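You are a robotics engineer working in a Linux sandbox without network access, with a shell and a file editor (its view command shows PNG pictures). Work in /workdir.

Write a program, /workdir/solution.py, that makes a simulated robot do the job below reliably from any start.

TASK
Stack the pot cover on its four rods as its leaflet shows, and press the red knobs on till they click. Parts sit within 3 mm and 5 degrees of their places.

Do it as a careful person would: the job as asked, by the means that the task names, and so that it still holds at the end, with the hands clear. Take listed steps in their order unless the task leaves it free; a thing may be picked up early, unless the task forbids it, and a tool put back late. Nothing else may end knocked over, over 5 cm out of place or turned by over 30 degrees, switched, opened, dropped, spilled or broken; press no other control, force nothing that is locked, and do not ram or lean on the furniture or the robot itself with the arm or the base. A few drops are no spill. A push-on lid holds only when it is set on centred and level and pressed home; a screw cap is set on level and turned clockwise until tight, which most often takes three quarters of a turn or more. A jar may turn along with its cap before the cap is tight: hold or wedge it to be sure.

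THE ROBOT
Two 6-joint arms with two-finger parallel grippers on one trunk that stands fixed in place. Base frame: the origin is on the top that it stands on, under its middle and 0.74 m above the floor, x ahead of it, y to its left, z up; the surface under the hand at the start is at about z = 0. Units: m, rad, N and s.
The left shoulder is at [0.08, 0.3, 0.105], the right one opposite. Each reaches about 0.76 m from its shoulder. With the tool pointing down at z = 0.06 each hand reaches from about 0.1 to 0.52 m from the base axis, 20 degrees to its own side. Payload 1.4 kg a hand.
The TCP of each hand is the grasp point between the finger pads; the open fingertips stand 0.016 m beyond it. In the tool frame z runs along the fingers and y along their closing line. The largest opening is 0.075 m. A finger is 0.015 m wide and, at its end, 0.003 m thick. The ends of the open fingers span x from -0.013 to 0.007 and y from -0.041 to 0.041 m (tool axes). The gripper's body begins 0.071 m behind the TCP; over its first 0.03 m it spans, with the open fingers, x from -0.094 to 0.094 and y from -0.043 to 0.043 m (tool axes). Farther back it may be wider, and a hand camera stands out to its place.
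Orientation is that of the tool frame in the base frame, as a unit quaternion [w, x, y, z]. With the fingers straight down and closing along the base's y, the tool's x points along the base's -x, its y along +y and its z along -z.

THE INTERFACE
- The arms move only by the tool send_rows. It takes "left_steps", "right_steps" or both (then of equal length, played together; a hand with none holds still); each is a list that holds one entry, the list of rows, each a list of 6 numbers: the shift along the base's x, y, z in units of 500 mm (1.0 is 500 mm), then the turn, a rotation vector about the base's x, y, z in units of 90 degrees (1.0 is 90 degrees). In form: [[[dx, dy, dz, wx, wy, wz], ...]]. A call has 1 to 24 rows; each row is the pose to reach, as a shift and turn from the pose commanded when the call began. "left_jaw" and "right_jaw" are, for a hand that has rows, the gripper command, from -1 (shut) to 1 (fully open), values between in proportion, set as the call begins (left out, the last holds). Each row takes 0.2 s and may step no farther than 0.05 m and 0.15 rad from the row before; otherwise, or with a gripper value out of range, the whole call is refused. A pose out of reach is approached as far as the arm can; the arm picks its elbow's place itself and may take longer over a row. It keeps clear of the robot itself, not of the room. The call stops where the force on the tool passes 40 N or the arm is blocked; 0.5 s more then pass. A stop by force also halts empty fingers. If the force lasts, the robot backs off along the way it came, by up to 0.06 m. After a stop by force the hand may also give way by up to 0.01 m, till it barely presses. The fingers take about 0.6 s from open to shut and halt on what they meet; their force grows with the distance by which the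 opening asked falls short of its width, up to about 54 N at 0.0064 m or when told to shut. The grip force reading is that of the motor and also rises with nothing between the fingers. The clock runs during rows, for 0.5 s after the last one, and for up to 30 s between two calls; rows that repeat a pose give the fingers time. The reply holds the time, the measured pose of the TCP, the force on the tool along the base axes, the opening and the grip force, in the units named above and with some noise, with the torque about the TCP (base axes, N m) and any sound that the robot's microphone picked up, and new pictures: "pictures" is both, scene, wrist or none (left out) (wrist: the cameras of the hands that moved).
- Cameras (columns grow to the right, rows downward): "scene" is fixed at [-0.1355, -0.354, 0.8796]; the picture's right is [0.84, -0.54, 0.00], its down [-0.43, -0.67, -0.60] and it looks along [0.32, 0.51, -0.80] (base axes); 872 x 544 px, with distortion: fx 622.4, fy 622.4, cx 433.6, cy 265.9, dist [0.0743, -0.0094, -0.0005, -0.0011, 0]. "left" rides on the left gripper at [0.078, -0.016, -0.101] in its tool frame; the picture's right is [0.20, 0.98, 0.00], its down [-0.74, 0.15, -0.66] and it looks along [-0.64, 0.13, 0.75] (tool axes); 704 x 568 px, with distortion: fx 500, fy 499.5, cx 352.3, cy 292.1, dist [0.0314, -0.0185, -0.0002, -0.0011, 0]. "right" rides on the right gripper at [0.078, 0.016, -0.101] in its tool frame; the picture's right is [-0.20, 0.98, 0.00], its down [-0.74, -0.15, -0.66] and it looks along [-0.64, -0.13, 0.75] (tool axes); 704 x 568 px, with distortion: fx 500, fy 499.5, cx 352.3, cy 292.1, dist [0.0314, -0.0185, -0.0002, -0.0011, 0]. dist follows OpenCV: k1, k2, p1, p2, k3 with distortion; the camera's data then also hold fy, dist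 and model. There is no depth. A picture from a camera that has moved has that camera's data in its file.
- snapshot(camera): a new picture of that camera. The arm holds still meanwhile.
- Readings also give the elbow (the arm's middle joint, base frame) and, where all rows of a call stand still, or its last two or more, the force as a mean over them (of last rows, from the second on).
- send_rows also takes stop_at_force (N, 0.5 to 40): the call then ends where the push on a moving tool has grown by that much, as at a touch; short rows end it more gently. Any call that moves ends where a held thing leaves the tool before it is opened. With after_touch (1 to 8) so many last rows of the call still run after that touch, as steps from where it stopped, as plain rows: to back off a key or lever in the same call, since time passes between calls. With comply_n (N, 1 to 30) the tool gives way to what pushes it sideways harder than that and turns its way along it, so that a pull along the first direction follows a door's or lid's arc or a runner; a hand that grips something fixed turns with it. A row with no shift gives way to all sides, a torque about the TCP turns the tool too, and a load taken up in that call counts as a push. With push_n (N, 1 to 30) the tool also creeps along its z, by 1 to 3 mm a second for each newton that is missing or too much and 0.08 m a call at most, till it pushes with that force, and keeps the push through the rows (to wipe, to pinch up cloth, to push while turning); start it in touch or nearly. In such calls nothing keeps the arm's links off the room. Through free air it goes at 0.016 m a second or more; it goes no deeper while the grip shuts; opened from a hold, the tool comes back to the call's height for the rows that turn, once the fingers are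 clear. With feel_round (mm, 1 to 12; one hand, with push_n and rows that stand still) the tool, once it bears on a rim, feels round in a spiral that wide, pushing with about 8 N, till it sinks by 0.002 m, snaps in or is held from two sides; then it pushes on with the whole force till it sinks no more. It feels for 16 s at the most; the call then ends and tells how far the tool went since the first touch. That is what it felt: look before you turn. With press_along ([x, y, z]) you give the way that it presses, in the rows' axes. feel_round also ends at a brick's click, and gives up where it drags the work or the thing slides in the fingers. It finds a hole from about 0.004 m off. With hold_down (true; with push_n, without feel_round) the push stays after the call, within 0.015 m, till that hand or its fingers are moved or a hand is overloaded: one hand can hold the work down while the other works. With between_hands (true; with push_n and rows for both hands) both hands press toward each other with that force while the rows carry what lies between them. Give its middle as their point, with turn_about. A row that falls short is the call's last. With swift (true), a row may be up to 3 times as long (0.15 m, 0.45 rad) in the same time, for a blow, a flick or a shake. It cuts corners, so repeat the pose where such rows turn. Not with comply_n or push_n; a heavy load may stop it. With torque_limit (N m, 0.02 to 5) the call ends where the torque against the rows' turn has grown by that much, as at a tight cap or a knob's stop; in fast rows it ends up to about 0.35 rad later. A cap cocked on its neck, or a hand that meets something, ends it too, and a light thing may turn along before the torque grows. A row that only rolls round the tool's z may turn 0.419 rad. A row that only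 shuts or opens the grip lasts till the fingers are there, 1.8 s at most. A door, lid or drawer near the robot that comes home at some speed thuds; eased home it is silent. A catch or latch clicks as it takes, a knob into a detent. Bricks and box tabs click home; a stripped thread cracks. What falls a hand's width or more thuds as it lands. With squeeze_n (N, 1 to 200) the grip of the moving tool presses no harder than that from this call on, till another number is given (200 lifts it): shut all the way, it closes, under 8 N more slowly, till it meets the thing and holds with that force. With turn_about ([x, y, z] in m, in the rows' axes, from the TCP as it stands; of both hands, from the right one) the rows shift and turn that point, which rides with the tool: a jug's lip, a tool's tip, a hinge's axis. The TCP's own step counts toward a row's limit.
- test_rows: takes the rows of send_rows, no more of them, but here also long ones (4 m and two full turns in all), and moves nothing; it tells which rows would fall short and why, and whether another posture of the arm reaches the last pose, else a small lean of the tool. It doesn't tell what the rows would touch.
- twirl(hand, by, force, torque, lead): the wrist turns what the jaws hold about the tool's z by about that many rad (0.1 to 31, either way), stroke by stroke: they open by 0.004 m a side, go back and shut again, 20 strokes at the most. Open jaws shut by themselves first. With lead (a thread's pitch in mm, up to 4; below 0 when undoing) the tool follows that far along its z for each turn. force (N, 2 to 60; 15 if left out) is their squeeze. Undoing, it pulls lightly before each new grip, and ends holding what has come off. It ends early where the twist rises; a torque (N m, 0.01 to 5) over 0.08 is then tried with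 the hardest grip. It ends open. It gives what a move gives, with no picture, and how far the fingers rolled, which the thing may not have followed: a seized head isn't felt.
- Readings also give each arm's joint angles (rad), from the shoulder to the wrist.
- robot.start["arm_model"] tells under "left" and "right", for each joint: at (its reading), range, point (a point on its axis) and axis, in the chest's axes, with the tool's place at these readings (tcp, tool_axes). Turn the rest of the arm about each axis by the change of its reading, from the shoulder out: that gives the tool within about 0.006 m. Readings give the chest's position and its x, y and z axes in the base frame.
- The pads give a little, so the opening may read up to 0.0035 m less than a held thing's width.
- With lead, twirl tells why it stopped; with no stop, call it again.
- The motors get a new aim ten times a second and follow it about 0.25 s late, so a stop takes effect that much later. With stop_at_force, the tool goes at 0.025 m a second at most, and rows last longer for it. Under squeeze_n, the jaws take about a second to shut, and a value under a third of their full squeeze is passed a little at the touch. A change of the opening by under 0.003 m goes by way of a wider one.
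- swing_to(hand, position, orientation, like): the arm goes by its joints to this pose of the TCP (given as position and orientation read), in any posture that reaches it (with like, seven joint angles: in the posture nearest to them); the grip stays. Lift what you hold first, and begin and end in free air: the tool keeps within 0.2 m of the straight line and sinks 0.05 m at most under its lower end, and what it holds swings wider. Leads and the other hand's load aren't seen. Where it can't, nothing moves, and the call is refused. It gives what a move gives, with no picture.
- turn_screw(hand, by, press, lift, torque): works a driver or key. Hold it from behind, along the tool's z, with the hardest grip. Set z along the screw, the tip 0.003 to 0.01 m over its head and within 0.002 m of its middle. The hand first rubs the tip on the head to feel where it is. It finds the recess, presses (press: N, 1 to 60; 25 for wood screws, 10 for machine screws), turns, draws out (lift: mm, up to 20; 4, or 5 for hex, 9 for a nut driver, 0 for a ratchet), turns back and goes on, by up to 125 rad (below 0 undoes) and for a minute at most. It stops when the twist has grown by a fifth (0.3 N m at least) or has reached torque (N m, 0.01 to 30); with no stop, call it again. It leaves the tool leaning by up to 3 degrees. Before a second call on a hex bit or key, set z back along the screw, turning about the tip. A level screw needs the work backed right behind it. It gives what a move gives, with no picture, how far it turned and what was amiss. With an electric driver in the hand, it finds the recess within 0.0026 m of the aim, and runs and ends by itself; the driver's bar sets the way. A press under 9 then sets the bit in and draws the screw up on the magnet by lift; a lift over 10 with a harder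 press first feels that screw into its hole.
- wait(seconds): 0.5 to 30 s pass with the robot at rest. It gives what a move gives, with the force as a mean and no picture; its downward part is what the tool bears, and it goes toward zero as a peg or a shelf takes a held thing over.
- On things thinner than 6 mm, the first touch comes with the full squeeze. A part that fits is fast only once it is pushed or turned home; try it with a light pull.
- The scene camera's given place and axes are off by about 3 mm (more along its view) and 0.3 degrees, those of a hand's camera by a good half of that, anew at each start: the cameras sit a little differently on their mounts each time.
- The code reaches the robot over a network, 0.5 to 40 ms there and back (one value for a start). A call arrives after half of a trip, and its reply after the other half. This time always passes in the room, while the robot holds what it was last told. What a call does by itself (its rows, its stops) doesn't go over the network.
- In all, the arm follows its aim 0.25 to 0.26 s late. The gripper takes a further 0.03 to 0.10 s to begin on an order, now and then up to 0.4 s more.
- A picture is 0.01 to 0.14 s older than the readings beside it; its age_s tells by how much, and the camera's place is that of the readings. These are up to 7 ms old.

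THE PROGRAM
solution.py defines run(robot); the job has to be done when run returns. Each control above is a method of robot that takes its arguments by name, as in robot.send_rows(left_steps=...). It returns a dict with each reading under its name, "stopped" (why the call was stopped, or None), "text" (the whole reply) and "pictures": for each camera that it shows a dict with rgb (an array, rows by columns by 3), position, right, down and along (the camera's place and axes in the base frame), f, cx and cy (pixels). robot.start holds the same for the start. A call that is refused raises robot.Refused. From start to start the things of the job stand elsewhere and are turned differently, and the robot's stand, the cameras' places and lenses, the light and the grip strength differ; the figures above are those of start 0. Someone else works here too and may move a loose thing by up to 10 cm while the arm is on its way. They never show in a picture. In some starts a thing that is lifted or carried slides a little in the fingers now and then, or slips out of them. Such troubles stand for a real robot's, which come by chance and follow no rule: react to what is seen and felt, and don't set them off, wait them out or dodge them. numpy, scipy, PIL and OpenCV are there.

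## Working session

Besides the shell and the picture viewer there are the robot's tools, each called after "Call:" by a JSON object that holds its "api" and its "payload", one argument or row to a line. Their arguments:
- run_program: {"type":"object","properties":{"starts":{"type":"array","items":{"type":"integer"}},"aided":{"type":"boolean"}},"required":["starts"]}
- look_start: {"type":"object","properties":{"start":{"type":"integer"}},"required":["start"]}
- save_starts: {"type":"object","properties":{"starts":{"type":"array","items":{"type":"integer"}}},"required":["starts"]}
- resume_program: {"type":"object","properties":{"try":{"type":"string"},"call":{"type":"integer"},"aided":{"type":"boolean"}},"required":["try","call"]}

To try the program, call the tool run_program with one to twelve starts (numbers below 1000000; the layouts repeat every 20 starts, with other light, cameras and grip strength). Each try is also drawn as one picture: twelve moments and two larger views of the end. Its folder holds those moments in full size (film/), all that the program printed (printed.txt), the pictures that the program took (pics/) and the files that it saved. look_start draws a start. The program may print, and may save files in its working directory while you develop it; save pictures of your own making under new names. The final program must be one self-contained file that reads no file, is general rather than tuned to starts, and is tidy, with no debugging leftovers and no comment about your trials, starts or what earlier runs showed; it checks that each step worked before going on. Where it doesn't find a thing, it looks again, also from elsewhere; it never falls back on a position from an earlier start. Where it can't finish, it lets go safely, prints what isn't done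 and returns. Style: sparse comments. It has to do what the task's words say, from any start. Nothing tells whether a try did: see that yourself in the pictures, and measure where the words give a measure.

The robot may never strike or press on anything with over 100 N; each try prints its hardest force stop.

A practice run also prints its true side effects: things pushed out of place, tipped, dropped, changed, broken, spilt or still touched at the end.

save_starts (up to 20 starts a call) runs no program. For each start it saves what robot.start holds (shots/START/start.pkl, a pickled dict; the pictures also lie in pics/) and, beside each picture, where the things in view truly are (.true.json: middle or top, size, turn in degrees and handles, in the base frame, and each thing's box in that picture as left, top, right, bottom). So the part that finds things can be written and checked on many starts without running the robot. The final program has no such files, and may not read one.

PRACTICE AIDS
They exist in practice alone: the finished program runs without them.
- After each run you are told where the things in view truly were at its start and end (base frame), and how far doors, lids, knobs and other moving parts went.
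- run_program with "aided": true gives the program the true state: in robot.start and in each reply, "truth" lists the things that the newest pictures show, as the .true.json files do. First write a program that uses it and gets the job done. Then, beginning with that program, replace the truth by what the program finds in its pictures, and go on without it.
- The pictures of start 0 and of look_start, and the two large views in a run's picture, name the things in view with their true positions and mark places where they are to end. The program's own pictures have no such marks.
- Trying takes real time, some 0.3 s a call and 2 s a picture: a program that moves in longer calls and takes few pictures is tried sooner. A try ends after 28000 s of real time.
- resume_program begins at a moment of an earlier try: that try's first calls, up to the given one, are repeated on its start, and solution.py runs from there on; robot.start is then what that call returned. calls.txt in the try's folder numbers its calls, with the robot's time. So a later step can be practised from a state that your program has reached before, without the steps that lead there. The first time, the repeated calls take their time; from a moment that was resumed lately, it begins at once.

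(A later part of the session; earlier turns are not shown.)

```bash
cd /workdir; grep -v "    found\|settle\|at grasp\|look \|gripped\|in hand" runs/018_start68/trace.txt | cut -c1-170 | head -120; ls runs/018_start68 runs/018_start68/film
```

```text
[1 t=0] floor [ 0.3195 -0.1439  0.    ] [201]
[25 t=93] plan ('right', 'yellow [204.2  74.3  26.9] yaw 96 tilt 0 m 0.89 s 0.61', 'seat', 'lean', 24, array([-0.3,  0. , 13.2]), 0.9, array([ 255.6, -144.3,   42.8]))
[27 t=102] plan ('right', 'yellow [204.1  74.6  27.2] yaw 96 tilt 0 m 0.87 s 1.59', 'seat', 'lean', 24, array([-0.3,  0. , 13.2]), 0.2, array([ 255.6, -144.3,   42.8]))
[29 t=110]   pre-grasp 0.8363 0.4934 [ 0.8 -0.3 -0.6  1.   2.8  0.8]
[31 t=113]   ease [-0.2  0.4  0.9  5.6  4.1 -0.6] [-1.1 -2.8 -0.7]
[34 t=117] INJECTED DROP yellow [247.1  12.5 253.4] yaw 95 tilt 23 m 0.00 s 0.00
[35 t=118]    sound: heard thud
[36 t=119] TROUBLE the yellow slat has left the fingers
[36 t=119] plan ('right', 'yellow [ 455.3 -486.7   27. ] yaw 139 tilt 0 m 0.80 s 0.73', 'seat', 'lean', 24, array([-0.3,  0. , 13.2]), 0.4, array([ 255.6, -144.3,   42.8]
[38 t=125] plan ('right', 'yellow [ 456.2 -486.2   26.8] yaw 138 tilt 0 m 0.86 s 1.39', 'seat', 'lean', 24, array([-0.3,  0. , 13.2]), 0.3, array([ 255.6, -144.3,   42.8]
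[40 t=130]   pre-grasp 0.9334 0.4967 [-0.6  0.4 -0.2 -0.7 -1.2  0.6]
[43 t=134]   ease [-0.6 -1.  -1.5 -1.8  6.   3.9] [ 0.8 -0.5  2. ]
[52 t=150]   ease [-0.1  1.7 -0.1  2.9 -3.1  2. ] [0.8 2.1 0.4]
[53 t=153]   ease [-0.3  0.1 -1.1 -1.7  3.1  3.6] [-0.7  0.   1.1]
[56 t=158]   on rods 0.8959 0.268 1.0 [ 0.  -0.1  0.6  8.2 -4.5  0.1]
[58 t=162] plan ('right', 'yellow [242.3  19.2  27.1] yaw 98 tilt 0 m 0.80 s 0.55', 'seat', 'lean', 19, array([-1.1,  0. , 13.5]), 1.8, array([ 383.6, -143.6,   42.8]))
[60 t=174] plan ('right', 'yellow [241.3  24.8  27.2] yaw 98 tilt 0 m 0.65 s 1.11', 'seat', 'lean', 14, array([-1.8,  0. , 13.7]), 1.9, array([ 383.6, -143.6,   42.8]))
[62 t=183]   pre-grasp 0.6275 0.5329 [  1.8  -1.1  -1.  -18.2  12.   -9.1]
[64 t=186]   ease [-0.8  0.  -0.2  2.4  0.9  7.5] [-0.1  0.8  2.3]
[67 t=192] INJECTED DROP yellow [342.4 -46.9 269.2] yaw 94 tilt 30 m 0.00 s 0.00
[68 t=192]    sound: heard thud
[69 t=194] TROUBLE the yellow slat has left the fingers
[71 t=198] plan ('right', 'yellow [291.9 -26.9  37. ] yaw 102 tilt 6 m 0.78 s 0.53', 'seat', 'lean', 19, array([-1.1,  0. , 13.5]), 0.9, array([ 383.6, -143.6,   42.8]))
[73 t=209] plan ('right', 'yellow [291.7 -26.5  38.1] yaw 101 tilt 8 m 0.89 s 1.84', 'seat', 'lean', 19, array([-1.1,  0. , 13.5]), 0.6, array([ 383.6, -143.6,   42.8]))
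[75 t=218]   pre-grasp 0.8599 0.5229 [-0.  -0.4  0.1  0.7  1.5  0.3]
[77 t=222]   ease [ 0.1 -0.   0.4  1.4  1.  -6.5] [0.4 0.1 1. ]
[80 t=227] INJECTED DROP yellow [ 381.7 -141.8  199.4] yaw 90 tilt 9 m 0.00 s 0.00
[82 t=229] TROUBLE the yellow slat has left the fingers
[84 t=233] plan ('right', 'yellow [ 383.6 -143.6   42.7] yaw 90 tilt 0 m 0.77 s 0.36', 'seat', 'lean', 24, array([-0.3,  0. , 13.2]), 0.9, array([ 383.6, -143.6,   42.8])
[86 t=244] plan ('right', 'yellow [ 383.5 -142.6   42.7] yaw 90 tilt 0 m 0.84 s 1.14', 'seat', 'lean', 24, array([-0.3,  0. , 13.2]), 0.9, array([ 383.6, -143.6,   42.8])
[88 t=253]   pre-grasp 0.6594 0.366 [-0.4 -0.5  0.7 -0.3 -1.7 -0.9]
[90 t=256]   ease [ 0.6 -0.5 -0.8 -5.   0.9 -3.3] [-0.6 -0.8  1.3]
[93 t=261] INJECTED DROP yellow [ 413.8 -145.3  166.1] yaw 91 tilt 10 m 0.00 s 0.00
[94 t=262]    sound: heard thud
[95 t=263] TROUBLE the yellow slat has left the fingers
[97 t=268]   forget yellow [ 380.3 -150.7   42.8] yaw 89 tilt 0 m 0.72 s 0.41
[97 t=268] plan ('right', 'yellow [ 304.  -153.2   45.1] yaw 90 tilt 4 m 0.78 s 0.41', 'seat', 'lean', 24, array([-0.3,  0. , 13.2]), 1.2, array([ 383.6, -143.6,   42.8])
[99 t=278]   forget yellow [ 303.8 -152.2   45.1] yaw 90 tilt 4 m 0.72 s 1.72
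[99 t=278] TROUBLE the yellow slat is not where it was seen
[99 t=278] plan None
[101 t=290]   forget yellow [ 298.7 -153.    46.1] yaw 90 tilt 12 m 0.63 s 1.41
[101 t=290] plan ('right', 'yellow [ 377.  -147.1   55.7] yaw 90 tilt 6 m 0.88 s 1.58', 'relay', 'lean', 19, array([-4.,  0.,  5.]), 11.5, array([ 130., -540.,   15.]))
[103 t=299]   pre-grasp 0.6517 0.4172 [-1.1 -1.1 -2.6 -8.2  1.7  1.1]
[105 t=303]   ease [-0.4 -0.5 -0.3 -2.1  5.   7.5] [2.6 0.8 0.9]
[112 t=318]   ease [-0.7  1.3 -2.5  2.2  4.6  0.4] [ 0.6 -0.6  6.7]
[114 t=321] plan ('right', 'yellow [ 130. -540.   15.] yaw -60 tilt 0 m 0.88 s 0.40', 'seat', 'lean', 24, array([-0.3,  0. , 13.2]), 0.5, array([ 383.6, -143.6,   42.8]))
[116 t=323] plan ('right', 'yellow [ 133.  -540.9   15. ] yaw 120 tilt 0 m 0.87 s 1.60', 'seat', 'lean', 24, array([-0.3,  0. , 13.2]), 0.5, array([ 383.6, -143.6,   42.8
[118 t=329]   pre-grasp 0.8587 0.5033 [-1.5 -0.4  1.6 -2.1 -5.9 -0.5]
[120 t=332]   ease [ 0.4 -0.2  0.2  1.5  3.6  4.5] [-0.1 -0.1  2.4]
[123 t=339] INJECTED DROP yellow [ 399.4 -277.6  192.7] yaw 58 tilt 9 m 0.00 s 0.00
[125 t=341] TROUBLE the yellow slat has left the fingers
[127 t=345]   forget yellow [ 372.9 -293.1   49.9] yaw 104 tilt 88 m 0.76 s 0.41
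[127 t=345] plan ('right', 'yellow [ 304.  -153.2   45.2] yaw 90 tilt 4 m 0.78 s 0.41', 'seat', 'lean', 24, array([-0.3,  0. , 13.2]), 1.2, array([ 383.6, -143.6,   42.8]
[130 t=360]   forget red [306.   95.7  25.8] yaw 0 tilt 0 m 0.80 s 1.30
[130 t=360] plan ('right', 'yellow [ 302.3 -150.8   45. ] yaw 90 tilt 4 m 0.84 s 1.82', 'seat', 'lean', 24, array([-0.3,  0. , 13.2]), 1.3, array([ 383.6, -143.6,   42.8]
[132 t=372]   pre-grasp 0.5701 0.4902 [ 0.4 -0.4  0.6  2.4  1.1 -3.5]
[134 t=375]   ease [-0.3  1.2  0.4  4.   1.8 -5.5] [-1.   0.1  0.9]
[137 t=380]   short [-5.5 -1.7 -2.4 -5.9 21.4 -8. ]
[142 t=394]   short [  5.9   0.2   1.2 -25.  -18.    3.3]
[146 t=398] TROUBLE the floor of the cover has left its place
[152 t=413]   ease [-0.6 -1.1 -1.3 -1.2 -1.6  1.9] [ 0.4  0.8 10.4]
runs/018_start68:
calls.txt
film
film.png
log.pkl
pics
printed.txt
solution.py
trace.txt

runs/018_start68/film:
00_0s.png
01_26s.png
02_55s.png
03_101s.png
04_125s.png
05_158s.png
06_183s.png
07_222s.png
08_252s.png
09_305s.png
10_345s.png
11_420s.png
```

```bash
cd /workdir; sed -n '/^\[127 /,$p' runs/018_start68/trace.txt | cut -c1-170 | head -90; cat dev/mont.py; ls runs/018_start68/pics | tail -30
```

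```text
[127 t=345]     found red [ 207.5 -333.3   25.3] yaw -0 tilt 0 m 0.88 s 0.49 [ 1.3  1.1 -0.2]
[127 t=345]     found red [ 258.4 -341.8   25.4] yaw -0 tilt 0 m 0.87 s 0.48 [0.8 0.8 0.1]
[127 t=345]     found blue [459.3 203.8  27.3] yaw 136 tilt 0 m 0.83 s 0.37 [ 1.2 -0.8 -0. ]
[127 t=345]     found red [306.8  97.1  25.4] yaw -0 tilt 0 m 0.82 s 0.54 [ 0.8  1.4 -0.4]
[127 t=345]     found yellow [ 304.  -153.2   45.2] yaw 90 tilt 4 m 0.78 s 0.41 new
[127 t=345]     found white [ 402.3 -369.5   27.1] yaw 0 tilt 0 m 0.76 s 0.46 [ 0.1 -0.1 -0.1]
[127 t=345]     found yellow [ 372.9 -293.1   49.9] yaw 104 tilt 88 m 0.76 s 0.41 new
[127 t=345]     found white [473.8 -94.1  26.8] yaw 83 tilt 0 m 0.73 s 0.46 [ 0.8 -0.4 -0.3]
[127 t=345]     found blue [ 401.8 -304.2   26.9] yaw 0 tilt 0 m 0.63 s 0.47 [ 0.7 -0.2 -0.1]
[127 t=345]     found red [ 409.2 -255.6   25.3] yaw -0 tilt 0 m 0.61 s 0.29 [-0.1  0.3 -0.3]
[127 t=345]   forget yellow [ 372.9 -293.1   49.9] yaw 104 tilt 88 m 0.76 s 0.41
[127 t=345] plan ('right', 'yellow [ 304.  -153.2   45.2] yaw 90 tilt 4 m 0.78 s 0.41', 'seat', 'lean', 24, array([-0.3,  0. , 13.2]), 1.2, array([ 383.6, -143.6,   42.8]
[130 t=360]   look 33 right False 0.31 [0. 0. 0. 0. 0. 0.]
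[130 t=360]     found yellow [ 302.3 -150.8   45. ] yaw 90 tilt 4 m 0.84 s 1.82 [-1.7  2.4 -0.2]
[130 t=360]     found blue [460.8 209.   28.2] yaw 136 tilt 4 m 0.73 s 0.32 [2.7 4.5 0.9]
[130 t=360]     found white [474.  -91.4  26.9] yaw 83 tilt 0 m 0.72 s 0.44 [ 1.   2.4 -0.3]
[130 t=360]   forget red [306.   95.7  25.8] yaw 0 tilt 0 m 0.80 s 1.30
[130 t=360] plan ('right', 'yellow [ 302.3 -150.8   45. ] yaw 90 tilt 4 m 0.84 s 1.82', 'seat', 'lean', 24, array([-0.3,  0. , 13.2]), 1.3, array([ 383.6, -143.6,   42.8]
[132 t=372]   look 34 right False 0.28 [0. 0. 0. 0. 0. 0.]
[132 t=372]   pre-grasp 0.5701 0.4902 [ 0.4 -0.4  0.6  2.4  1.1 -3.5]
[132 t=372]   settle [  1.4  -0.7 -13.3  -1.5   1.1   1.3]
[133 t=373]   settle [ 0.9 -0.8  0.3 -0.7 -0.3 -0.2]
[134 t=375]   ease [-0.3  1.2  0.4  4.   1.8 -5.5] [-1.   0.1  0.9]
[134 t=375]   at grasp [-0.3  1.2  0.4  4.   1.8 -5.5]
[135 t=376]   gripped 0.0272 [-0.9  0.9  1.   3.9  1.  -4.8] [0.24 0.41 0.4 ]
[137 t=380]   short [-5.5 -1.7 -2.4 -5.9 21.4 -8. ]
[139 t=381]   in hand 0.5551 0.6627 [ 0.4  0.3 -0.3  6.4 -6.4  5.9]
[139 t=381]   look 35 right False 0.41 [0. 0. 0. 0. 0. 0.]
[141 t=388]   in hand 0.6408 0.6627 [ 0.2  0.1 -0.2 -2.8  1.9  1.5]
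[141 t=388]   look 36 right False 0.28 [0. 0. 0. 0. 0. 0.]
[142 t=394]   short [  5.9   0.2   1.2 -25.  -18.    3.3]
[144 t=395]   in hand 0.7852 0.6627 [ 0.   0.1 -0.1 -0.7 -0.3 -0.4]
[144 t=395]   look 37 right False 0.28 [0. 0. 0. 0. 0. 0.]
[146 t=398]   in hand 0.7897 0.6627 [ 0.1  0.   0.  -0.8  0.3 -0.2]
[146 t=398]   look 38 right False 0.24 [0. 0. 0. 0. 0. 0.]
[146 t=398] TROUBLE the floor of the cover has left its place
[148 t=400]   in hand 0.7923 0.6627 [-0.  -0.   0.  -0.3 -0.1  0. ]
[148 t=400]   look 39 right False 0.28 [0. 0. 0. 0. 0. 0.]
[150 t=405]   in hand 0.7681 0.6627 [-0.1 -0.1  0.1  0.6 -0.8 -0.6]
[150 t=405]   look 40 right False 0.37 [0. 0. 0. 0. 0. 0.]
[152 t=413]   ease [-0.6 -1.1 -1.3 -1.2 -1.6  1.9] [ 0.4  0.8 10.4]
import sys,glob,cv2,numpy as np
run=sys.argv[1]; lo,hi=map(int,sys.argv[2].split('-')); cols=int(sys.argv[3]); sc=float(sys.argv[4])
ims=[]
for f in sorted(glob.glob(f'/workdir/runs/{run}/pics/*.png')):
    n=f.split('/')[-1]
    if lo<=int(n[:3])<=hi:
        im=cv2.imread(f); im=cv2.resize(im,(int(704*sc),int(568*sc)),interpolation=cv2.INTER_AREA)
        cv2.putText(im,n[:-4],(3,14),0,0.5,(0,255,0),1); ims.append(im)
while len(ims)%cols: ims.append(ims[0]*0)
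cv2.imwrite('/tmp/m.png',np.vstack([np.hstack(ims[i:i+cols]) for i in range(0,len(ims),cols)]))
123_right.json
123_right.png
126_right.json
126_right.png
128_right.json
128_right.png
136_right.json
136_right.png
143_right.json
143_right.png
145_right.json
145_right.png
155_scene.json
155_scene.png
158_right.json
158_right.png
161_right.json
161_right.png
168_right.json
168_right.png
170_right.json
170_right.png
174_right.json
174_right.png
176_right.json
176_right.png
178_right.json
178_right.png
180_right.json
180_right.png
```

View /workdir/runs/018_start68/film.png

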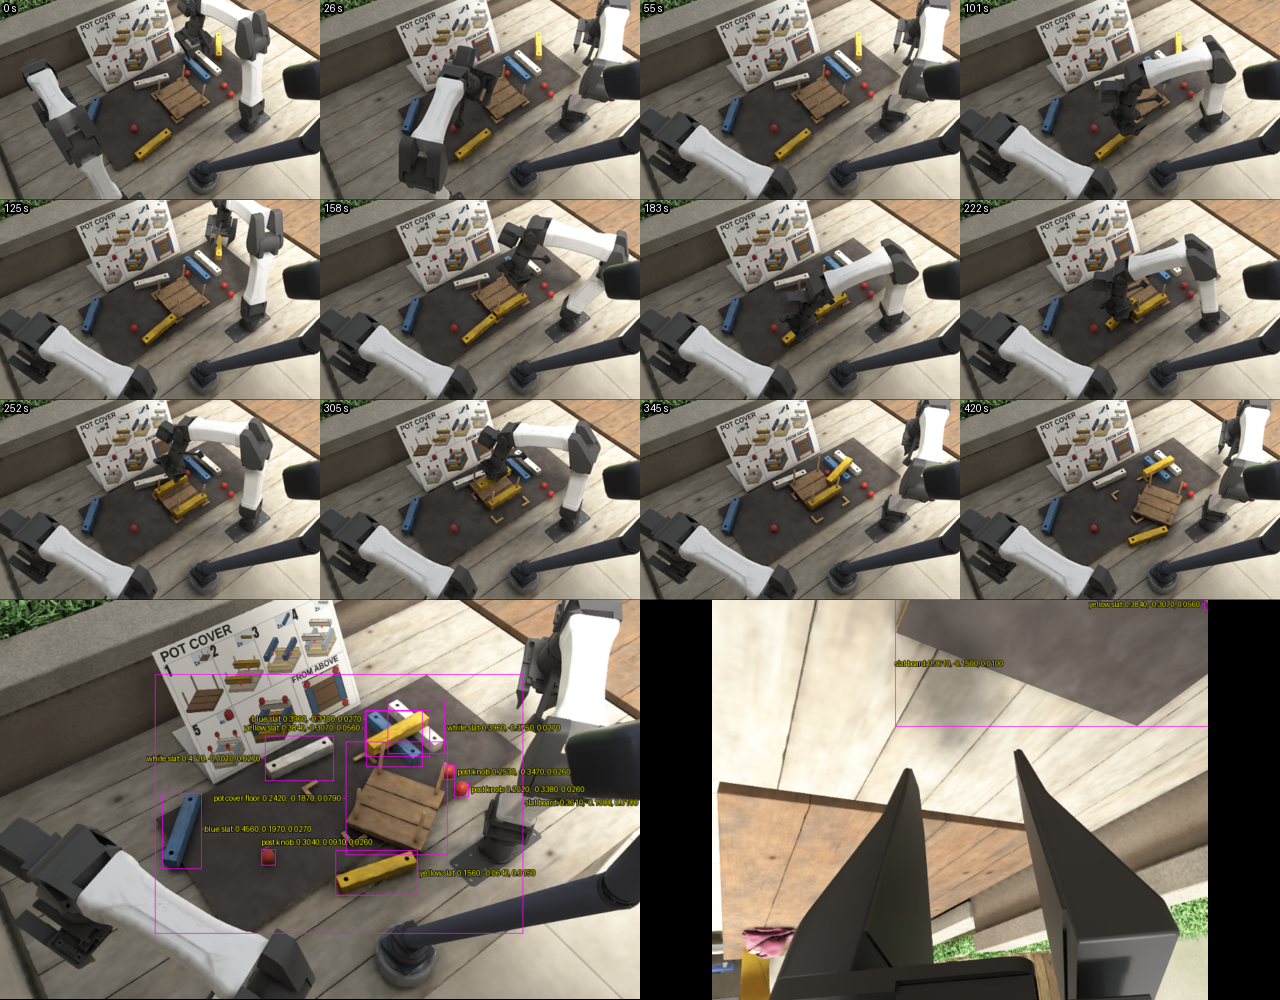

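```bash
cd /workdir; grep -v "    found\|settle\|at grasp\|look \|gripped\|in hand\|ease\|pre-grasp" runs/018_start62/trace.txt | cut -c1-150 | head -50; echo; grep -v "    found\|settle\|at grasp\|look \|gripped\|in hand\|ease\|pre-grasp" runs/018_start61/trace.txt | cut -c1-130 | head -90
```

```text
[1 t=0] floor [0.3134 0.1507 0.    ] [282]
[14 t=48]   forget yellow [475.8 127.8  27.1] yaw 90 tilt 0 m 0.77 s 0.49
[14 t=48]   forget yellow [531.2 124.3  13.7] yaw 89 tilt 90 m 0.59 s 0.36
[26 t=96] plan ('right', 'yellow [ 393.8 -139.6   27.1] yaw 0 tilt 0 m 0.95 s 0.54', 'seat', 'lean', 31, array([ 0.6,  0. , 12.7]), 1.6, array([249.3,
[28 t=108] plan ('right', 'yellow [ 393.5 -140.    26.9] yaw -0 tilt 0 m 0.88 s 1.59', 'seat', 'lean', 31, array([ 0.6,  0. , 12.7]), 1.0, array([249.
[35 t=122] INJECTED DROP yellow [367.8  21.5 259. ] yaw 42 tilt 16 m 0.00 s 0.00
[36 t=123]    sound: heard thud
[37 t=124] TROUBLE the yellow slat has left the fingers
[37 t=124] plan None
[40 t=132]   forget yellow [428.1  62.8  82.6] yaw -4 tilt 88 m 0.85 s 0.50
[40 t=132] TROUBLE the yellow slat is not where it was seen
[40 t=132] plan ('left', 'yellow [367.6  -4.1  26.9] yaw 3 tilt 0 m 0.92 s 0.73', 'seat', 'lean', 24, array([-0.3,  0. , 13.2]), 0.7, array([249.3, 15
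[42 t=140] plan ('left', 'yellow [368.1  -3.6  26.8] yaw 3 tilt 0 m 0.86 s 1.84', 'seat', 'lean', 24, array([-0.3,  0. , 13.2]), 0.1, array([249.3, 15
[49 t=157] INJECTED DROP yellow [280.7 103.4 228.2] yaw -69 tilt 3 m 0.00 s 0.00
[50 t=158]    sound: heard thud
[51 t=159] TROUBLE the yellow slat has left the fingers
[51 t=159] plan ('left', 'yellow [475.5 127.7  27.2] yaw 89 tilt 0 m 0.87 s 1.12', 'seat', 'lean', 24, array([-0.3,  0. , 13.2]), 0.6, array([249.3, 1
[53 t=163] plan ('left', 'yellow [475.3 127.4  27.1] yaw 89 tilt 0 m 0.93 s 1.77', 'seat', 'lean', 24, array([-0.3,  0. , 13.2]), 0.6, array([249.3, 1
[68 t=189]    stopped: stopped in row 7 (left hand): the force on the tool changed by as much as was asked; the commanded pose now lies on the row's l
[69 t=190]    stopped: stopped in row 2 (left hand): the force on the tool changed by as much as was asked; the commanded pose now lies on the row's l
[72 t=198]    stopped: stopped in row 2 (left hand): the force on the tool changed by as much as was asked; the commanded pose now lies on the row's l
[74 t=200]    stopped: stopped in row 2 (left hand): the force on the tool changed by as much as was asked; the commanded pose now lies on the row's l
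[76 t=202]    stopped: stopped in row 2 (left hand): the force on the tool changed by as much as was asked; the commanded pose now lies on the row's l
[81 t=211]   on rods 0.7799 0.3113 1.0 [ -0.3   0.2  28.7  -0.9 -15.4  -4.7]
[81 t=211] TROUBLE the yellow slat does not seem to be home
[83 t=214]   on rods 0.7219 0.6601 1.0 [  0.2   0.2  29.7  12.1 -50.1  -1.2]
[88 t=229]    stopped: stopped in row 2 (left hand): the force on the tool changed by as much as was asked; the commanded pose now lies on the row's l
[90 t=235]    stopped: stopped in row 2 (left hand): the force on the tool changed by as much as was asked; the commanded pose now lies on the row's l
[93 t=242]    stopped: stopped in row 2 (left hand): the force on the tool changed by as much as was asked; the commanded pose now lies on the row's l
[95 t=248]    stopped: stopped in row 2 (left hand): the force on the tool changed by as much as was asked; the commanded pose now lies on the row's l
[99 t=257]   on rods 0.8232 0.3553 1.0 [-0.3  0.2 28.6  0.9 -6.3 -2.2]
[99 t=257] TROUBLE the yellow slat does not seem to be home
[101 t=260]   on rods 0.7514 0.8618 1.0 [ -0.3   0.2  29.9  23.3 -10.4  -1.5]
[106 t=274]    stopped: stopped in row 2 (left hand): the force on the tool changed by as much as was asked; the commanded pose now lies on the row's 
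[110 t=277]    stopped: stopped in row 2 (left hand): the force on the tool changed by as much as was asked; the commanded pose now lies on the row's 
[111 t=278]    stopped: stopped in row 2 (left hand): the force on the tool changed by as much as was asked; the commanded pose now lies on the row's 
[114 t=285]    stopped: stopped in row 2 (left hand): the force on the tool changed by as much as was asked; the commanded pose now lies on the row's 
[116 t=287]    stopped: stopped in row 2 (left hand): the force on the tool changed by as much as was asked; the commanded pose now lies on the row's 
[123 t=297]   on rods 0.8321 0.3487 1.0 [-0.4  0.3 29.1  9.3 -3.4 -3.7]
[123 t=297] TROUBLE the yellow slat does not seem to be home
[125 t=300]   on rods 0.773 0.8742 1.0 [-0.5  0.7 30.1 12.8 -4.4 -1.4]
[130 t=313]    stopped: stopped in row 2 (left hand): the force on the tool changed by as much as was asked; the commanded pose now lies on the row's 
[133 t=319]    stopped: stopped in row 2 (left hand): the force on the tool changed by as much as was asked; the commanded pose now lies on the row's 
[135 t=325]    stopped: stopped in row 2 (left hand): the force on the tool changed by as much as was asked; the commanded pose now lies on the row's 
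[137 t=330]    stopped: stopped in row 2 (left hand): the force on the tool changed by as much as was asked; the commanded pose now lies on the row's 
[141 t=339]   on rods 0.8813 0.3464 1.0 [ -0.3   0.2  29.1   9.5 -15.   -2.7]
[141 t=339] TROUBLE the yellow slat does not seem to be home
[143 t=342]   on rods 0.7211 0.5974 1.0 [  0.1  -0.6  29.7  24.3 -49.1  -0.3]
[148 t=356]    stopped: stopped in row 2 (left hand): the force on the tool changed by as much as was asked; the commanded pose now lies on the row's 
[151 t=362]    stopped: stopped in row 2 (left hand): the force on the tool changed by as much as was asked; the commanded pose now lies on the row's 

[1 t=0] floor [ 0.3186 -0.1459  0.    ] [221]
[6 t=15]   forget yellow [ 378.3 -378.8   61.8] yaw 102 tilt 27 m 0.66 s 0.65
[25 t=95] plan ('right', 'yellow [ 418.1 -533.1   26.7] yaw 87 tilt 8 m 0.65 s 0.60', 'seat', 'lean', 24, array([-0.3,  0. , 13.2]
[27 t=106] plan ('right', 'yellow [ 420.4 -532.8   25.8] yaw 87 tilt 8 m 0.82 s 1.39', 'seat', 'lean', 24, array([-0.3,  0. , 13.2
[34 t=122] INJECTED DROP yellow [ 339.3 -245.7  201.7] yaw 23 tilt 7 m 0.00 s 0.00
[35 t=123]    sound: heard thud
[36 t=124] TROUBLE the yellow slat has left the fingers
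[36 t=124] plan ('right', 'yellow [183.8 123.4  15.2] yaw 89 tilt 0 m 0.81 s 0.26', 'seat', 'lean', 24, array([-0.3,  0. , 13.2]),
[38 t=129] plan ('right', 'yellow [185.2 123.6  14.9] yaw 89 tilt 0 m 0.85 s 1.53', 'seat', 'lean', 24, array([-0.3,  0. , 13.2]),
[40 t=134] TROUBLE the yellow slat is no longer where it was seen
[40 t=134] plan ('left', 'yellow [185.2 123.6  14.9] yaw 89 tilt 0 m 0.85 s 1.53', 'seat', 'lean', 24, array([-0.3,  0. , 13.2]), 
[43 t=146]   forget yellow [185.2 123.6  14.9] yaw 89 tilt 0 m 0.85 s 0.50
[43 t=146] TROUBLE the yellow slat is not where it was seen
[43 t=146] plan ('right', 'yellow [135.7 145.3  15. ] yaw 83 tilt 0 m 0.79 s 1.62', 'seat', 'lean', 24, array([-0.3,  0. , 13.2]),
[46 t=160] plan ('right', 'yellow [135.6 145.8  15.2] yaw 83 tilt 0 m 0.84 s 1.46', 'seat', 'lean', 24, array([-0.3,  0. , 13.2]),
[53 t=174] INJECTED DROP yellow [264.6 -21.9 228.2] yaw 84 tilt 12 m 0.00 s 0.00
[55 t=176] TROUBLE the yellow slat has left the fingers
[57 t=180] plan ('right', 'yellow [ 352.8 -321.7   71. ] yaw 34 tilt 50 m 0.75 s 0.45', 'relay', 'lean', 8, array([-2.7,  0. , 13.
[59 t=192]   forget yellow [ 352.8 -321.7   71. ] yaw 34 tilt 50 m 0.75 s 0.45
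[59 t=192] TROUBLE the yellow slat is not where it was seen
[59 t=192] plan None
[61 t=199] plan ('right', 'blue [ 399.3 -306.7   26.9] yaw 1 tilt 0 m 0.78 s 1.69', 'relay', 'lean', 19, array([-38.9,   0. ,  26.
[63 t=211] plan ('right', 'blue [ 399.4 -306.6   26.8] yaw 1 tilt 0 m 0.79 s 1.81', 'relay', 'lean', 19, array([-38.9,   0. ,  26.
[75 t=241] plan None
[77 t=246] plan ('right', 'red [ 262.3 -360.4   25.5] yaw -0 tilt 0 m 0.89 s 1.24', 'relay', 'lean', 0, array([-2. ,  0. ,  5.5]),
[79 t=255] plan ('right', 'red [ 260.9 -359.5   25.8] yaw -0 tilt 0 m 0.91 s 2.24', 'relay', 'lean', 0, array([-2. ,  0. ,  5.5]),
[89 t=277]    stopped: stopped in row 4 (right hand): the force on the tool changed by as much as was asked; the commanded pose no
[92 t=281] plan None
[94 t=284]   forget yellow [ 365.1 -346.7   26.8] yaw 7 tilt 0 m 0.88 s 0.50
[94 t=284] TROUBLE the yellow slat is not where it was seen
[96 t=291] plan ('right', 'yellow [ 275.4 -376.5   26.2] yaw 79 tilt 90 m 0.75 s 0.41', 'relay', 'lean', 31, array([ 0.6,  0. , 12
[98 t=300] plan ('right', 'yellow [ 276.3 -377.7   25.8] yaw 79 tilt 90 m 0.77 s 1.76', 'relay', 'lean', 19, array([-1.1,  0. , 13
[112 t=336] plan ('right', 'yellow [130. 180.  15.] yaw 45 tilt 0 m 0.77 s 0.40', 'seat', 'lean', 14, array([-1.8,  0. , 13.7]), 1
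[114 t=340] plan ('right', 'yellow [135.  172.9  14.9] yaw 46 tilt 0 m 0.84 s 1.65', 'seat', 'lean', 24, array([-0.3,  0. , 13.2])
[121 t=357] INJECTED DROP yellow [ 269.5 -105.8  202.2] yaw 83 tilt 1 m 0.00 s 0.00
[123 t=359] TROUBLE the yellow slat has left the fingers
[125 t=364] plan ('right', 'yellow [285.1 -58.9  46.4] yaw 69 tilt 11 m 0.80 s 0.41', 'seat', 'lean', 19, array([-1.1,  0. , 13.5]
[127 t=374] plan ('right', 'yellow [285.3 -58.6  47.3] yaw 69 tilt 11 m 0.88 s 1.82', 'seat', 'lean', 19, array([-1.1,  0. , 13.5]
[134 t=389] INJECTED DROP yellow [ 380.1 -142.7  200.7] yaw 90 tilt 9 m 0.00 s 0.00
[136 t=392] TROUBLE the yellow slat has left the fingers
[136 t=392] plan ('right', 'yellow [ 329.2 -102.4   41.6] yaw 80 tilt 90 m 0.74 s 0.59', 'relay', 'lean', 31, array([-12.2,   0. ,
[138 t=395] plan ('right', 'yellow [ 329.5 -101.7   42.1] yaw 81 tilt 90 m 0.77 s 1.86', 'relay', 'lean', 31, array([-12.2,   0. ,
[150 t=420] plan ('left', 'yellow [130. 150.  15.] yaw 60 tilt 0 m 0.77 s 0.40', 'seat', 'lean', 31, array([ 0.6,  0. , 12.7]), 2.
[153 t=430] plan ('left', 'yellow [139.7 144.8  15.1] yaw 60 tilt 0 m 0.66 s 1.76', 'seat', 'lean', 31, array([ 0.6,  0. , 12.7]),
[160 t=443] INJECTED DROP yellow [229.  -15.7 207.1] yaw -106 tilt 6 m 0.00 s 0.00
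[161 t=444]    sound: heard thud
[162 t=445] TROUBLE the yellow slat has left the fingers
[164 t=449] plan ('right', 'yellow [ 453.9 -150.1   26.1] yaw 87 tilt 90 m 0.72 s 0.46', 'relay', 'lean', 19, array([-1.1,  0. , 1
[166 t=460] plan ('right', 'yellow [ 453.8 -151.    26.1] yaw 87 tilt 90 m 0.87 s 1.49', 'relay', 'lean', 19, array([-1.1,  0. , 1
```

```bash
cd /workdir; grep -v "    found\|settle\|at grasp\|look \|gripped\|in hand\|ease\|pre-grasp" runs/018_start210/trace.txt | cut -c1-125 | head -150
```

```text
[1 t=0] floor [ 0.312  -0.1495  0.    ] [251]
[25 t=91] search right 38.0 of 293.5
[27 t=102] search right 23.4 of 257.7
[29 t=109] search right 25.9 of 236.9
[31 t=114] search left 18.5 of 210.5
[35 t=129] plan ('right', 'yellow [ 406.9 -477.9   26.9] yaw 65 tilt 0 m 0.73 s 1.03', 'seat', 'lean', 19, array([-1.1,  0. ,
[39 t=144] plan ('right', 'yellow [ 407.7 -482.3   26.9] yaw 65 tilt 0 m 0.78 s 1.55', 'seat', 'lean', 19, array([-1.1,  0. ,
[58 t=179]   on rods 0.9196 0.3421 1.0 [-0.5 -0.   0.8  8.1 -8.7  3.6]
[58 t=179] plan ('right', 'yellow [392.4  75.4  27.2] yaw -0 tilt 0 m 0.89 s 1.10', 'seat', 'lean', 24, array([-0.3,  0. , 13
[60 t=185] plan ('right', 'yellow [392.4  75.7  26.9] yaw -0 tilt 0 m 0.88 s 1.89', 'seat', 'lean', 24, array([-0.3,  0. , 13
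[62 t=193] TROUBLE the yellow slat is no longer where it was seen
[62 t=193] plan ('right', 'yellow [392.4  75.7  26.9] yaw -0 tilt 0 m 0.88 s 1.89', 'seat', 'lean', 31, array([ 0.6,  0. , 12
[64 t=197]   forget yellow [392.4  75.7  26.9] yaw -0 tilt 0 m 0.88 s 0.50
[64 t=197] TROUBLE the yellow slat is not where it was seen
[64 t=197] plan ('right', 'yellow [311.3  35.3  26.9] yaw 1 tilt 0 m 0.89 s 0.56', 'seat', 'lean', 19, array([-1.1,  0. , 13.
[66 t=204] plan ('right', 'yellow [311.9  34.6  26.9] yaw 1 tilt 0 m 0.91 s 1.91', 'seat', 'lean', 19, array([-1.1,  0. , 13.
[83 t=237]   on rods 0.8641 0.3355 1.0 [-0.4 -0.   0.2  4.1  0.2  1.8]
[83 t=237] plan ('right', 'blue [ 460.4 -196.8   29.1] yaw 82 tilt 4 m 0.70 s 0.78', 'seat', 'lean', 14, array([-4.,  0.,  5.
[85 t=242] plan ('right', 'blue [ 460.5 -197.    27.3] yaw 83 tilt 0 m 0.77 s 1.86', 'seat', 'lean', 14, array([-4.,  0.,  5.
[103 t=274]   on rods 0.8609 0.4248 1.0 [-0.   0.   1.3 -1.3 -4.3 -1.8]
[103 t=274] plan ('left', 'blue [324.3 165.1  26.8] yaw 155 tilt 0 m 0.87 s 1.03', 'seat', 'lean', 31, array([-4.,  0.,  5.])
[106 t=281] plan ('left', 'blue [324.6 164.1  27. ] yaw 155 tilt 0 m 0.70 s 1.80', 'seat', 'lean', 31, array([-4.,  0.,  5.])
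[113 t=297] INJECTED DROP blue [326.9 -47.7 190.8] yaw -3 tilt 4 m 0.00 s 0.00
[114 t=298]    sound: heard thud
[115 t=299] TROUBLE the blue slat has left the fingers
[117 t=302] rescue white [343.6 -22.2  27.2] yaw 164 tilt 0 m 0.89 s 0.92 inf None
[117 t=302] plan ('right', 'blue [321.9 -46.4  46.1] yaw 176 tilt 42 m 0.73 s 0.53', 'relay', 'lean', 19, array([-1.1,  0. , 
[119 t=310]   forget blue [343.9 -20.3  27.2] yaw 164 tilt 0 m 0.55 s 1.69
[119 t=310] rescue white [343.6 -22.2  27.2] yaw 164 tilt 0 m 0.89 s 0.92 inf None
[119 t=310] plan ('right', 'blue [323.2 -47.   46.8] yaw 176 tilt 41 m 0.79 s 1.77', 'relay', 'lean', 19, array([-1.1,  0. , 
[125 t=328]   short [-0.5  8.1  7.9 60.5 12.2  4.9]
[126 t=328]   short [-0.2  7.4  7.6 41.3  4.1  3.4]
[127 t=329] TROUBLE the right arm fell short
[131 t=338]   short [  0.2 -16.7 -15.6 -45.9 -96.   20.9]
[137 t=346] plan ('right', 'blue [250.  60.  27.] yaw 60 tilt 0 m 0.79 s 0.40', 'seat', 'lean', 19, array([-4.,  0.,  5.]), -
[139 t=349] plan ('right', 'blue [250.1  59.4  26.9] yaw 60 tilt 0 m 0.87 s 1.91', 'seat', 'lean', 19, array([-4.,  0.,  5.])
[155 t=374]    stopped: stopped in row 2 (right hand): the force on the tool changed by as much as was asked; the commanded p
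[156 t=375]    stopped: stopped in row 2 (right hand): the force on the tool changed by as much as was asked; the commanded p
[164 t=383]    stopped: stopped in row 2 (right hand): the force on the tool changed by as much as was asked; the commanded p
[165 t=384]    stopped: stopped in row 2 (right hand): the force on the tool changed by as much as was asked; the commanded p
[172 t=390]    stopped: stopped in row 2 (right hand): the force on the tool changed by as much as was asked; the commanded p
[173 t=391]    stopped: stopped in row 2 (right hand): the force on the tool changed by as much as was asked; the commanded p
[185 t=406]    stopped: stopped in row 2 (right hand): the force on the tool changed by as much as was asked; the commanded p
[186 t=407]    stopped: stopped in row 2 (right hand): the force on the tool changed by as much as was asked; the commanded p
[192 t=413]    stopped: stopped in row 3 (right hand): the force on the tool changed by as much as was asked; the commanded p
[193 t=414]    stopped: stopped in row 2 (right hand): the force on the tool changed by as much as was asked; the commanded p
[203 t=428]   on rods 0.54 0.3399 0.91856223 [-0.2 -1.2 12.8  6.7  9.3 -3.3]
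[203 t=428] TROUBLE the blue slat does not seem to be home
[205 t=430]   on rods 0.3978 0.8675 0.78799766 [-0.  -0.5 28.7  3.5 -0.9 -1.4]
[207 t=433]   on rods 0.3301 0.8553 0.974359 [ 0.5 -0.9 -0.7 15.7  7.2  2.4]
[209 t=437] plan None
[212 t=446] plan ('right', 'blue [312.  -89.5  72.7] yaw -180 tilt 0 m 0.83 s 1.40', 'seat', 'lean', 0, array([-4.,  0., 14.]
[219 t=466] INJECTED DROP blue [313.7 -87.  207.1] yaw -0 tilt 14 m 0.00 s 0.00
[221 t=468] TROUBLE the blue slat has left the fingers
[223 t=471] rescue white [343.4 -23.6  27.3] yaw 164 tilt 0 m 0.78 s 1.24 inf None
[223 t=471] plan ('right', 'blue [293.8 -34.9  55.9] yaw 170 tilt 34 m 0.71 s 0.44', 'seat', 'lean', 24, array([-0.3,  0. , 1
[225 t=480] rescue white [345.  -22.3  26.9] yaw 163 tilt 0 m 0.69 s 1.62 inf None
[225 t=480] plan ('right', 'blue [304.3 -43.4  49.1] yaw 171 tilt 37 m 0.71 s 1.73', 'relay', 'lean', 8, array([-2.7,  0. , 1
[238 t=510] plan ('right', 'blue [ 370. -360.   27.] yaw 75 tilt 0 m 0.71 s 0.40', 'seat', 'lean', 19, array([-4.,  0.,  5.])
[240 t=514] plan ('right', 'blue [ 379.  -361.5   26.9] yaw 75 tilt 0 m 0.85 s 1.86', 'seat', 'lean', 19, array([-4.,  0.,  5
[247 t=530] INJECTED DROP blue [ 360.6 -146.   211.9] yaw 14 tilt 1 m 0.00 s 0.00
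[248 t=530]    sound: heard thud
[249 t=532] TROUBLE the blue slat has left the fingers
[251 t=534] plan ('right', 'blue [ 351.7 -145.9   69.7] yaw 16 tilt 20 m 0.88 s 0.39', 'seat', 'lean', 19, array([-4.,  0.,  
[253 t=544] plan ('right', 'blue [ 350.9 -146.4   69.8] yaw 15 tilt 20 m 0.80 s 1.93', 'seat', 'lean', 19, array([-4.,  0.,  
[266 t=570]    stopped: stopped in row 3 (right hand): the force on the tool changed by as much as was asked; the commanded p
[267 t=571]    stopped: stopped in row 2 (right hand): the force on the tool changed by as much as was asked; the commanded p
[277 t=580]    stopped: stopped in row 2 (right hand): the force on the tool changed by as much as was asked; the commanded p
[278 t=581]    stopped: stopped in row 2 (right hand): the force on the tool changed by as much as was asked; the commanded p
[284 t=587]    stopped: stopped in row 2 (right hand): the force on the tool changed by as much as was asked; the commanded p
[285 t=588]    stopped: stopped in row 2 (right hand): the force on the tool changed by as much as was asked; the commanded p
[296 t=601]    stopped: stopped in row 2 (right hand): the force on the tool changed by as much as was asked; the commanded p
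[297 t=602]    stopped: stopped in row 2 (right hand): the force on the tool changed by as much as was asked; the commanded p
[307 t=612]    stopped: stopped in row 3 (right hand): the force on the tool changed by as much as was asked; the commanded p
[308 t=613]    stopped: stopped in row 2 (right hand): the force on the tool changed by as much as was asked; the commanded p
[320 t=627]   on rods 0.5849 0.3529 0.9074074 [-0.  -0.5 14.1  2.8 10.1  3.7]
[320 t=627] TROUBLE the blue slat does not seem to be home
[322 t=630]   on rods 0.5559 0.7763 0.97192717 [ 0.3 -0.7 15.3 -8.8  5.2  4.2]
[330 t=647]   on rods 0.4358 0.4145 0.9763745 [-0.1 -0.2  8.9  5.7  5.7  0.6]
[330 t=647] TROUBLE the blue slat does not seem to be home
[332 t=651]   on rods 0.8491 0.8146 1.0 [ 0.5 -1.9  0.7  2.3  5.1  1.2]
[332 t=651] plan ('right', 'white [345.  -22.3  26.9] yaw 163 tilt 0 m 0.69 s 1.62', 'seat', 'lean', 40, array([ 1.8,  0. , 1
[334 t=656] plan ('right', 'white [347.3 -14.1  26.9] yaw 169 tilt 0 m 0.90 s 1.61', 'seat', 'lean', 24, array([-4.,  0.,  5.
[341 t=668] INJECTED DROP white [346.5  -8.3 129.6] yaw -3 tilt 3 m 0.00 s 0.00
[342 t=669]    sound: heard thud
[343 t=670] TROUBLE the white slat has left the fingers
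[345 t=674] plan ('right', 'white [345.6  -3.7  26.9] yaw -0 tilt 0 m 0.89 s 0.16', 'seat', 'lean', 24, array([-4.,  0.,  5.]
[347 t=681] plan ('right', 'white [344.7  -3.6  26.9] yaw -0 tilt 0 m 0.92 s 1.95', 'seat', 'lean', 24, array([-4.,  0.,  5.]
[354 t=693] INJECTED DROP white [340.8   2.  149.8] yaw 4 tilt 8 m 0.00 s 0.00
[355 t=694]    sound: heard thud
[356 t=695] TROUBLE the white slat has left the fingers
[358 t=698] plan ('right', 'white [343.5   2.2  27.2] yaw 3 tilt 0 m 0.90 s 0.16', 'seat', 'lean', 24, array([-4.,  0.,  5.])
[360 t=706] plan ('right', 'white [342.9   1.8  26.8] yaw 3 tilt 0 m 0.93 s 1.86', 'seat', 'lean', 24, array([-4.,  0.,  5.])
[376 t=732]    stopped: stopped in row 2 (right hand): the force on the tool changed by as much as was asked; the commanded p
[381 t=738]   on rods 0.8683 0.4013 1.0 [ -0.4  -0.2   1.  -13.4  -2.4  -0.1]
[383 t=743] search left 96.8 of 551.2
[385 t=748] search right 46.2 of 451.8
[388 t=760] search right 57.3 of 408.3
[390 t=765] search left 31.3 of 350.1
[393 t=775] TROUBLE no white slat was found
[395 t=782] search right 24.1 of 318.5
[397 t=788] search right 20.4 of 295.7
[399 t=792] search left 22.8 of 276.5
[402 t=800] search left 16.8 of 254.0
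[404 t=805] TROUBLE no white slat was found
[406 t=809] search left 16.0 of 236.2
[408 t=816] search right 13.5 of 220.2
[411 t=827] search right 15.0 of 205.9
[413 t=833] search right 10.3 of 191.7
[415 t=838] TROUBLE no white slat was found
[417 t=843] search right 10.5 of 181.1
[419 t=849] search left 20.7 of 171.5
[422 t=860] search right 6.6 of 150.9
[425 t=871] search right 6.7 of 144.5
[427 t=875] TROUBLE no white slat was found
[429 t=880] search left 5.3 of 138.5
[432 t=889] search left 3.9 of 133.5
[434 t=894] search left 7.6 of 129.9
[436 t=902] search left 6.9 of 129.1
[438 t=907] TROUBLE no white slat was found
[440 t=913] search right 6.3 of 122.2
[442 t=918] search left 4.7 of 115.6
[446 t=930] plan ('right', 'white [ 138.6 -373.2   14.3] yaw 72 tilt 90 m 0.60 s 1.16', 'relay', 'lean', 0, array([36.,  0., 
[450 t=944] plan ('right', 'white [ 139.4 -375.2   13.8] yaw 72 tilt 90 m 0.82 s 1.04', 'relay', 'lean', -20, array([ 7. ,  0
[451 t=948]    NOTE: right hand out of reach, approached as far as the arm can: row 6 (row 6: the arm would meet the robot's 
[451 t=948]   short [  6.   -2.8   6.3 -33.6 -23.6 -27. ]
[454 t=951]    NOTE: right hand out of reach, approached as far as the arm can: row 1 (row 1: the arm would meet the robot's 
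[455 t=952]    NOTE: right hand out of reach, approached as far as the arm can: row 1 (row 1: the arm would meet the robot's 
[456 t=953]    NOTE: right hand out of reach, approached as far as the arm can: row 1 (row 1: the arm would meet the robot's 
[457 t=953]    NOTE: right hand out of reach, approached as far as the arm can: row 1 (row 1: the arm would meet the robot's 
[458 t=954]    NOTE: right hand out of reach, approached as far as the arm can: row 1 (row 1: the arm would meet the robot's 
[458 t=954] TROUBLE the fingers met something on their way to the white slat
[458 t=954] plan ('right', 'white [ 139.4 -375.2   13.8] yaw 72 tilt 90 m 0.82 s 1.04', 'relay', 'lean', 8, array([36.9,  0. 
[459 t=959]    NOTE: right hand out of reach, approached as far as the arm can: row 14 (row 14: joint 4 at its end (1 is at t
[459 t=959]   short [  1.8  -8.   57.9  70.3  50.3 174.7]
[461 t=961] plan ('right', 'white [ 139.7 -375.1   13.9] yaw 72 tilt 90 m 0.86 s 1.73', 'relay', 'lean', 8, array([36.9,  0. 
[474 t=987] plan ('right', 'white [ 400. -480.   27.] yaw 30 tilt 0 m 0.86 s 0.40', 'seat', 'lean', 19, array([-4.,  0.,  5.]
[476 t=991] plan ('right', 'white [ 392.1 -468.8   26.9] yaw 32 tilt 0 m 0.93 s 1.89', 'seat', 'lean', 19, array([-4.,  0.,  
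[494 t=1018]   on rods 0.9032 0.4408 1.0 [ 0.2 -0.3  1.  -8.3  1.3 -3. ]
[494 t=1018] plan ('right', 'red [214.7 149.   25.3] yaw 0 tilt 0 m 0.96 s 1.46', 'seat', 'lean', 20, array([-3.4,  0. ,  5.7
[496 t=1024] plan ('right', 'red [213.8 148.1  25.7] yaw -0 tilt 0 m 0.86 s 2.38', 'seat', 'lean', 20, array([-3.4,  0. ,  5.
[510 t=1042]    stopped: stopped in row 2 (right hand): the force on the tool changed by as much as was asked; the commanded 
[517 t=1049]    stopped: stopped in row 2 (right hand): the force on the tool changed by as much as was asked; the commanded 
[525 t=1056]    sound: heard snap
[528 t=1059]   on rods 0.4639 1.0 1.0 [ 0.5 -0.3  0.3 -2.1 -6.2 -0. ]
[528 t=1059] plan ('right', 'red [199.3 -69.3  25.3] yaw -0 tilt 0 m 0.72 s 1.19', 'seat', 'lean', -20, array([-0.6,  0. ,  5
[530 t=1064] plan ('right', 'red [200.3 -70.9  25.4] yaw 0 tilt 0 m 0.81 s 2.34', 'seat', 'lean', -20, array([-0.6,  0. ,  5.
[546 t=1089]    stopped: stopped in row 2 (right hand): the force on the tool changed by as much as was asked; the commanded 
[556 t=1097]    stopped: stopped in row 2 (right hand): the force on the tool changed by as much as was asked; the commanded 
```

```bash
cd /workdir/dev; cat tseen.py; cat tmiss.py; python3 tseen.py 018_start210 white "[0.141,-0.373]" 200 2>&1 | tail -30
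```

```text
"""tseen.py run kind: views in which a true part of the kind (index by nearness to xy) is partly in frame."""
from tdet import *
st,log,views=load(sys.argv[1]);kind=sys.argv[2];xy=np.array(eval(sys.argv[3]));ims=[];last=None
for i,d in enumerate(views):
    if i>int(sys.argv[4]): break
    v,W=mkview(log,d)
    tp=[t for t in true_parts((v.truth or [])+(st['truth'] if last is None else []),W,floor_off(st,log,W)) if t.kind==kind and np.linalg.norm(t.pose[:2,3]-xy)<.1]
    if tp: last=tp[0]
    t=last
    if t is None or d['held']: continue
    sh=v.shows(carry(t.pose,t.skin),W.screens(W.loose)).mean()
    if sh>.15 and (d['cam']!='scene' or i<45):
        print(i,d['cam'],round(sh,2),round(v.scale(t.pose[:3,3])/1000,1));ims.append(img(v,i))
montage(ims,5,'/tmp/m.png',.5)
"""tmiss.py run/view/kind ...: shows every slat candidate that was fitted."""
from d import *
ims=[]
for a in sys.argv[1:]:
    run,i,kind=a.split('/');i=int(i);st,log,views=load(run.replace('_','_start'))
    v,W=mkview(log,views[i]);W.loose=[p for p in W.loose if p.kind!=kind];im=img(v,i);P=[];old=lib.grounded
    def g(view,world,part):
        raw=part.pose.copy();P.append((part,raw));return old(view,world,part)
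    lib.grounded=g;found=find_parts(v,W,[kind]);lib.grounded=old
    if kind!='red': print(a,'guesses',[(*(g[:2,3]*1000).round().astype(int).tolist(),round(np.arctan2(g[1,0],g[0,0])/DEG)) for g in slat_guesses(v,W,kind)])
    for p,raw in P:
        if p.kind==kind: print('  ',p in found,brief(p),np.round(p.info,2),mm(raw[:3,3]));draw(im,v,Part(kind,raw),(0,255,0) if p in found else (255,0,0))
    ims.append(im)
montage(ims,3,'/tmp/m.png',.7)
1 left 1.0 0.9
11 left 0.86 1.1
35 scene 0.32 0.6
106 left 0.64 0.9
111 left 0.67 1.2
119 left 0.16 0.8
123 left 0.67 0.8
124 left 0.78 0.8
125 left 0.91 0.8
128 right 0.52 2.3
129 left 1.0 1.3
130 right 0.76 2.3
131 right 0.82 2.7
132 right 0.96 2.2
133 right 0.54 3.4
```

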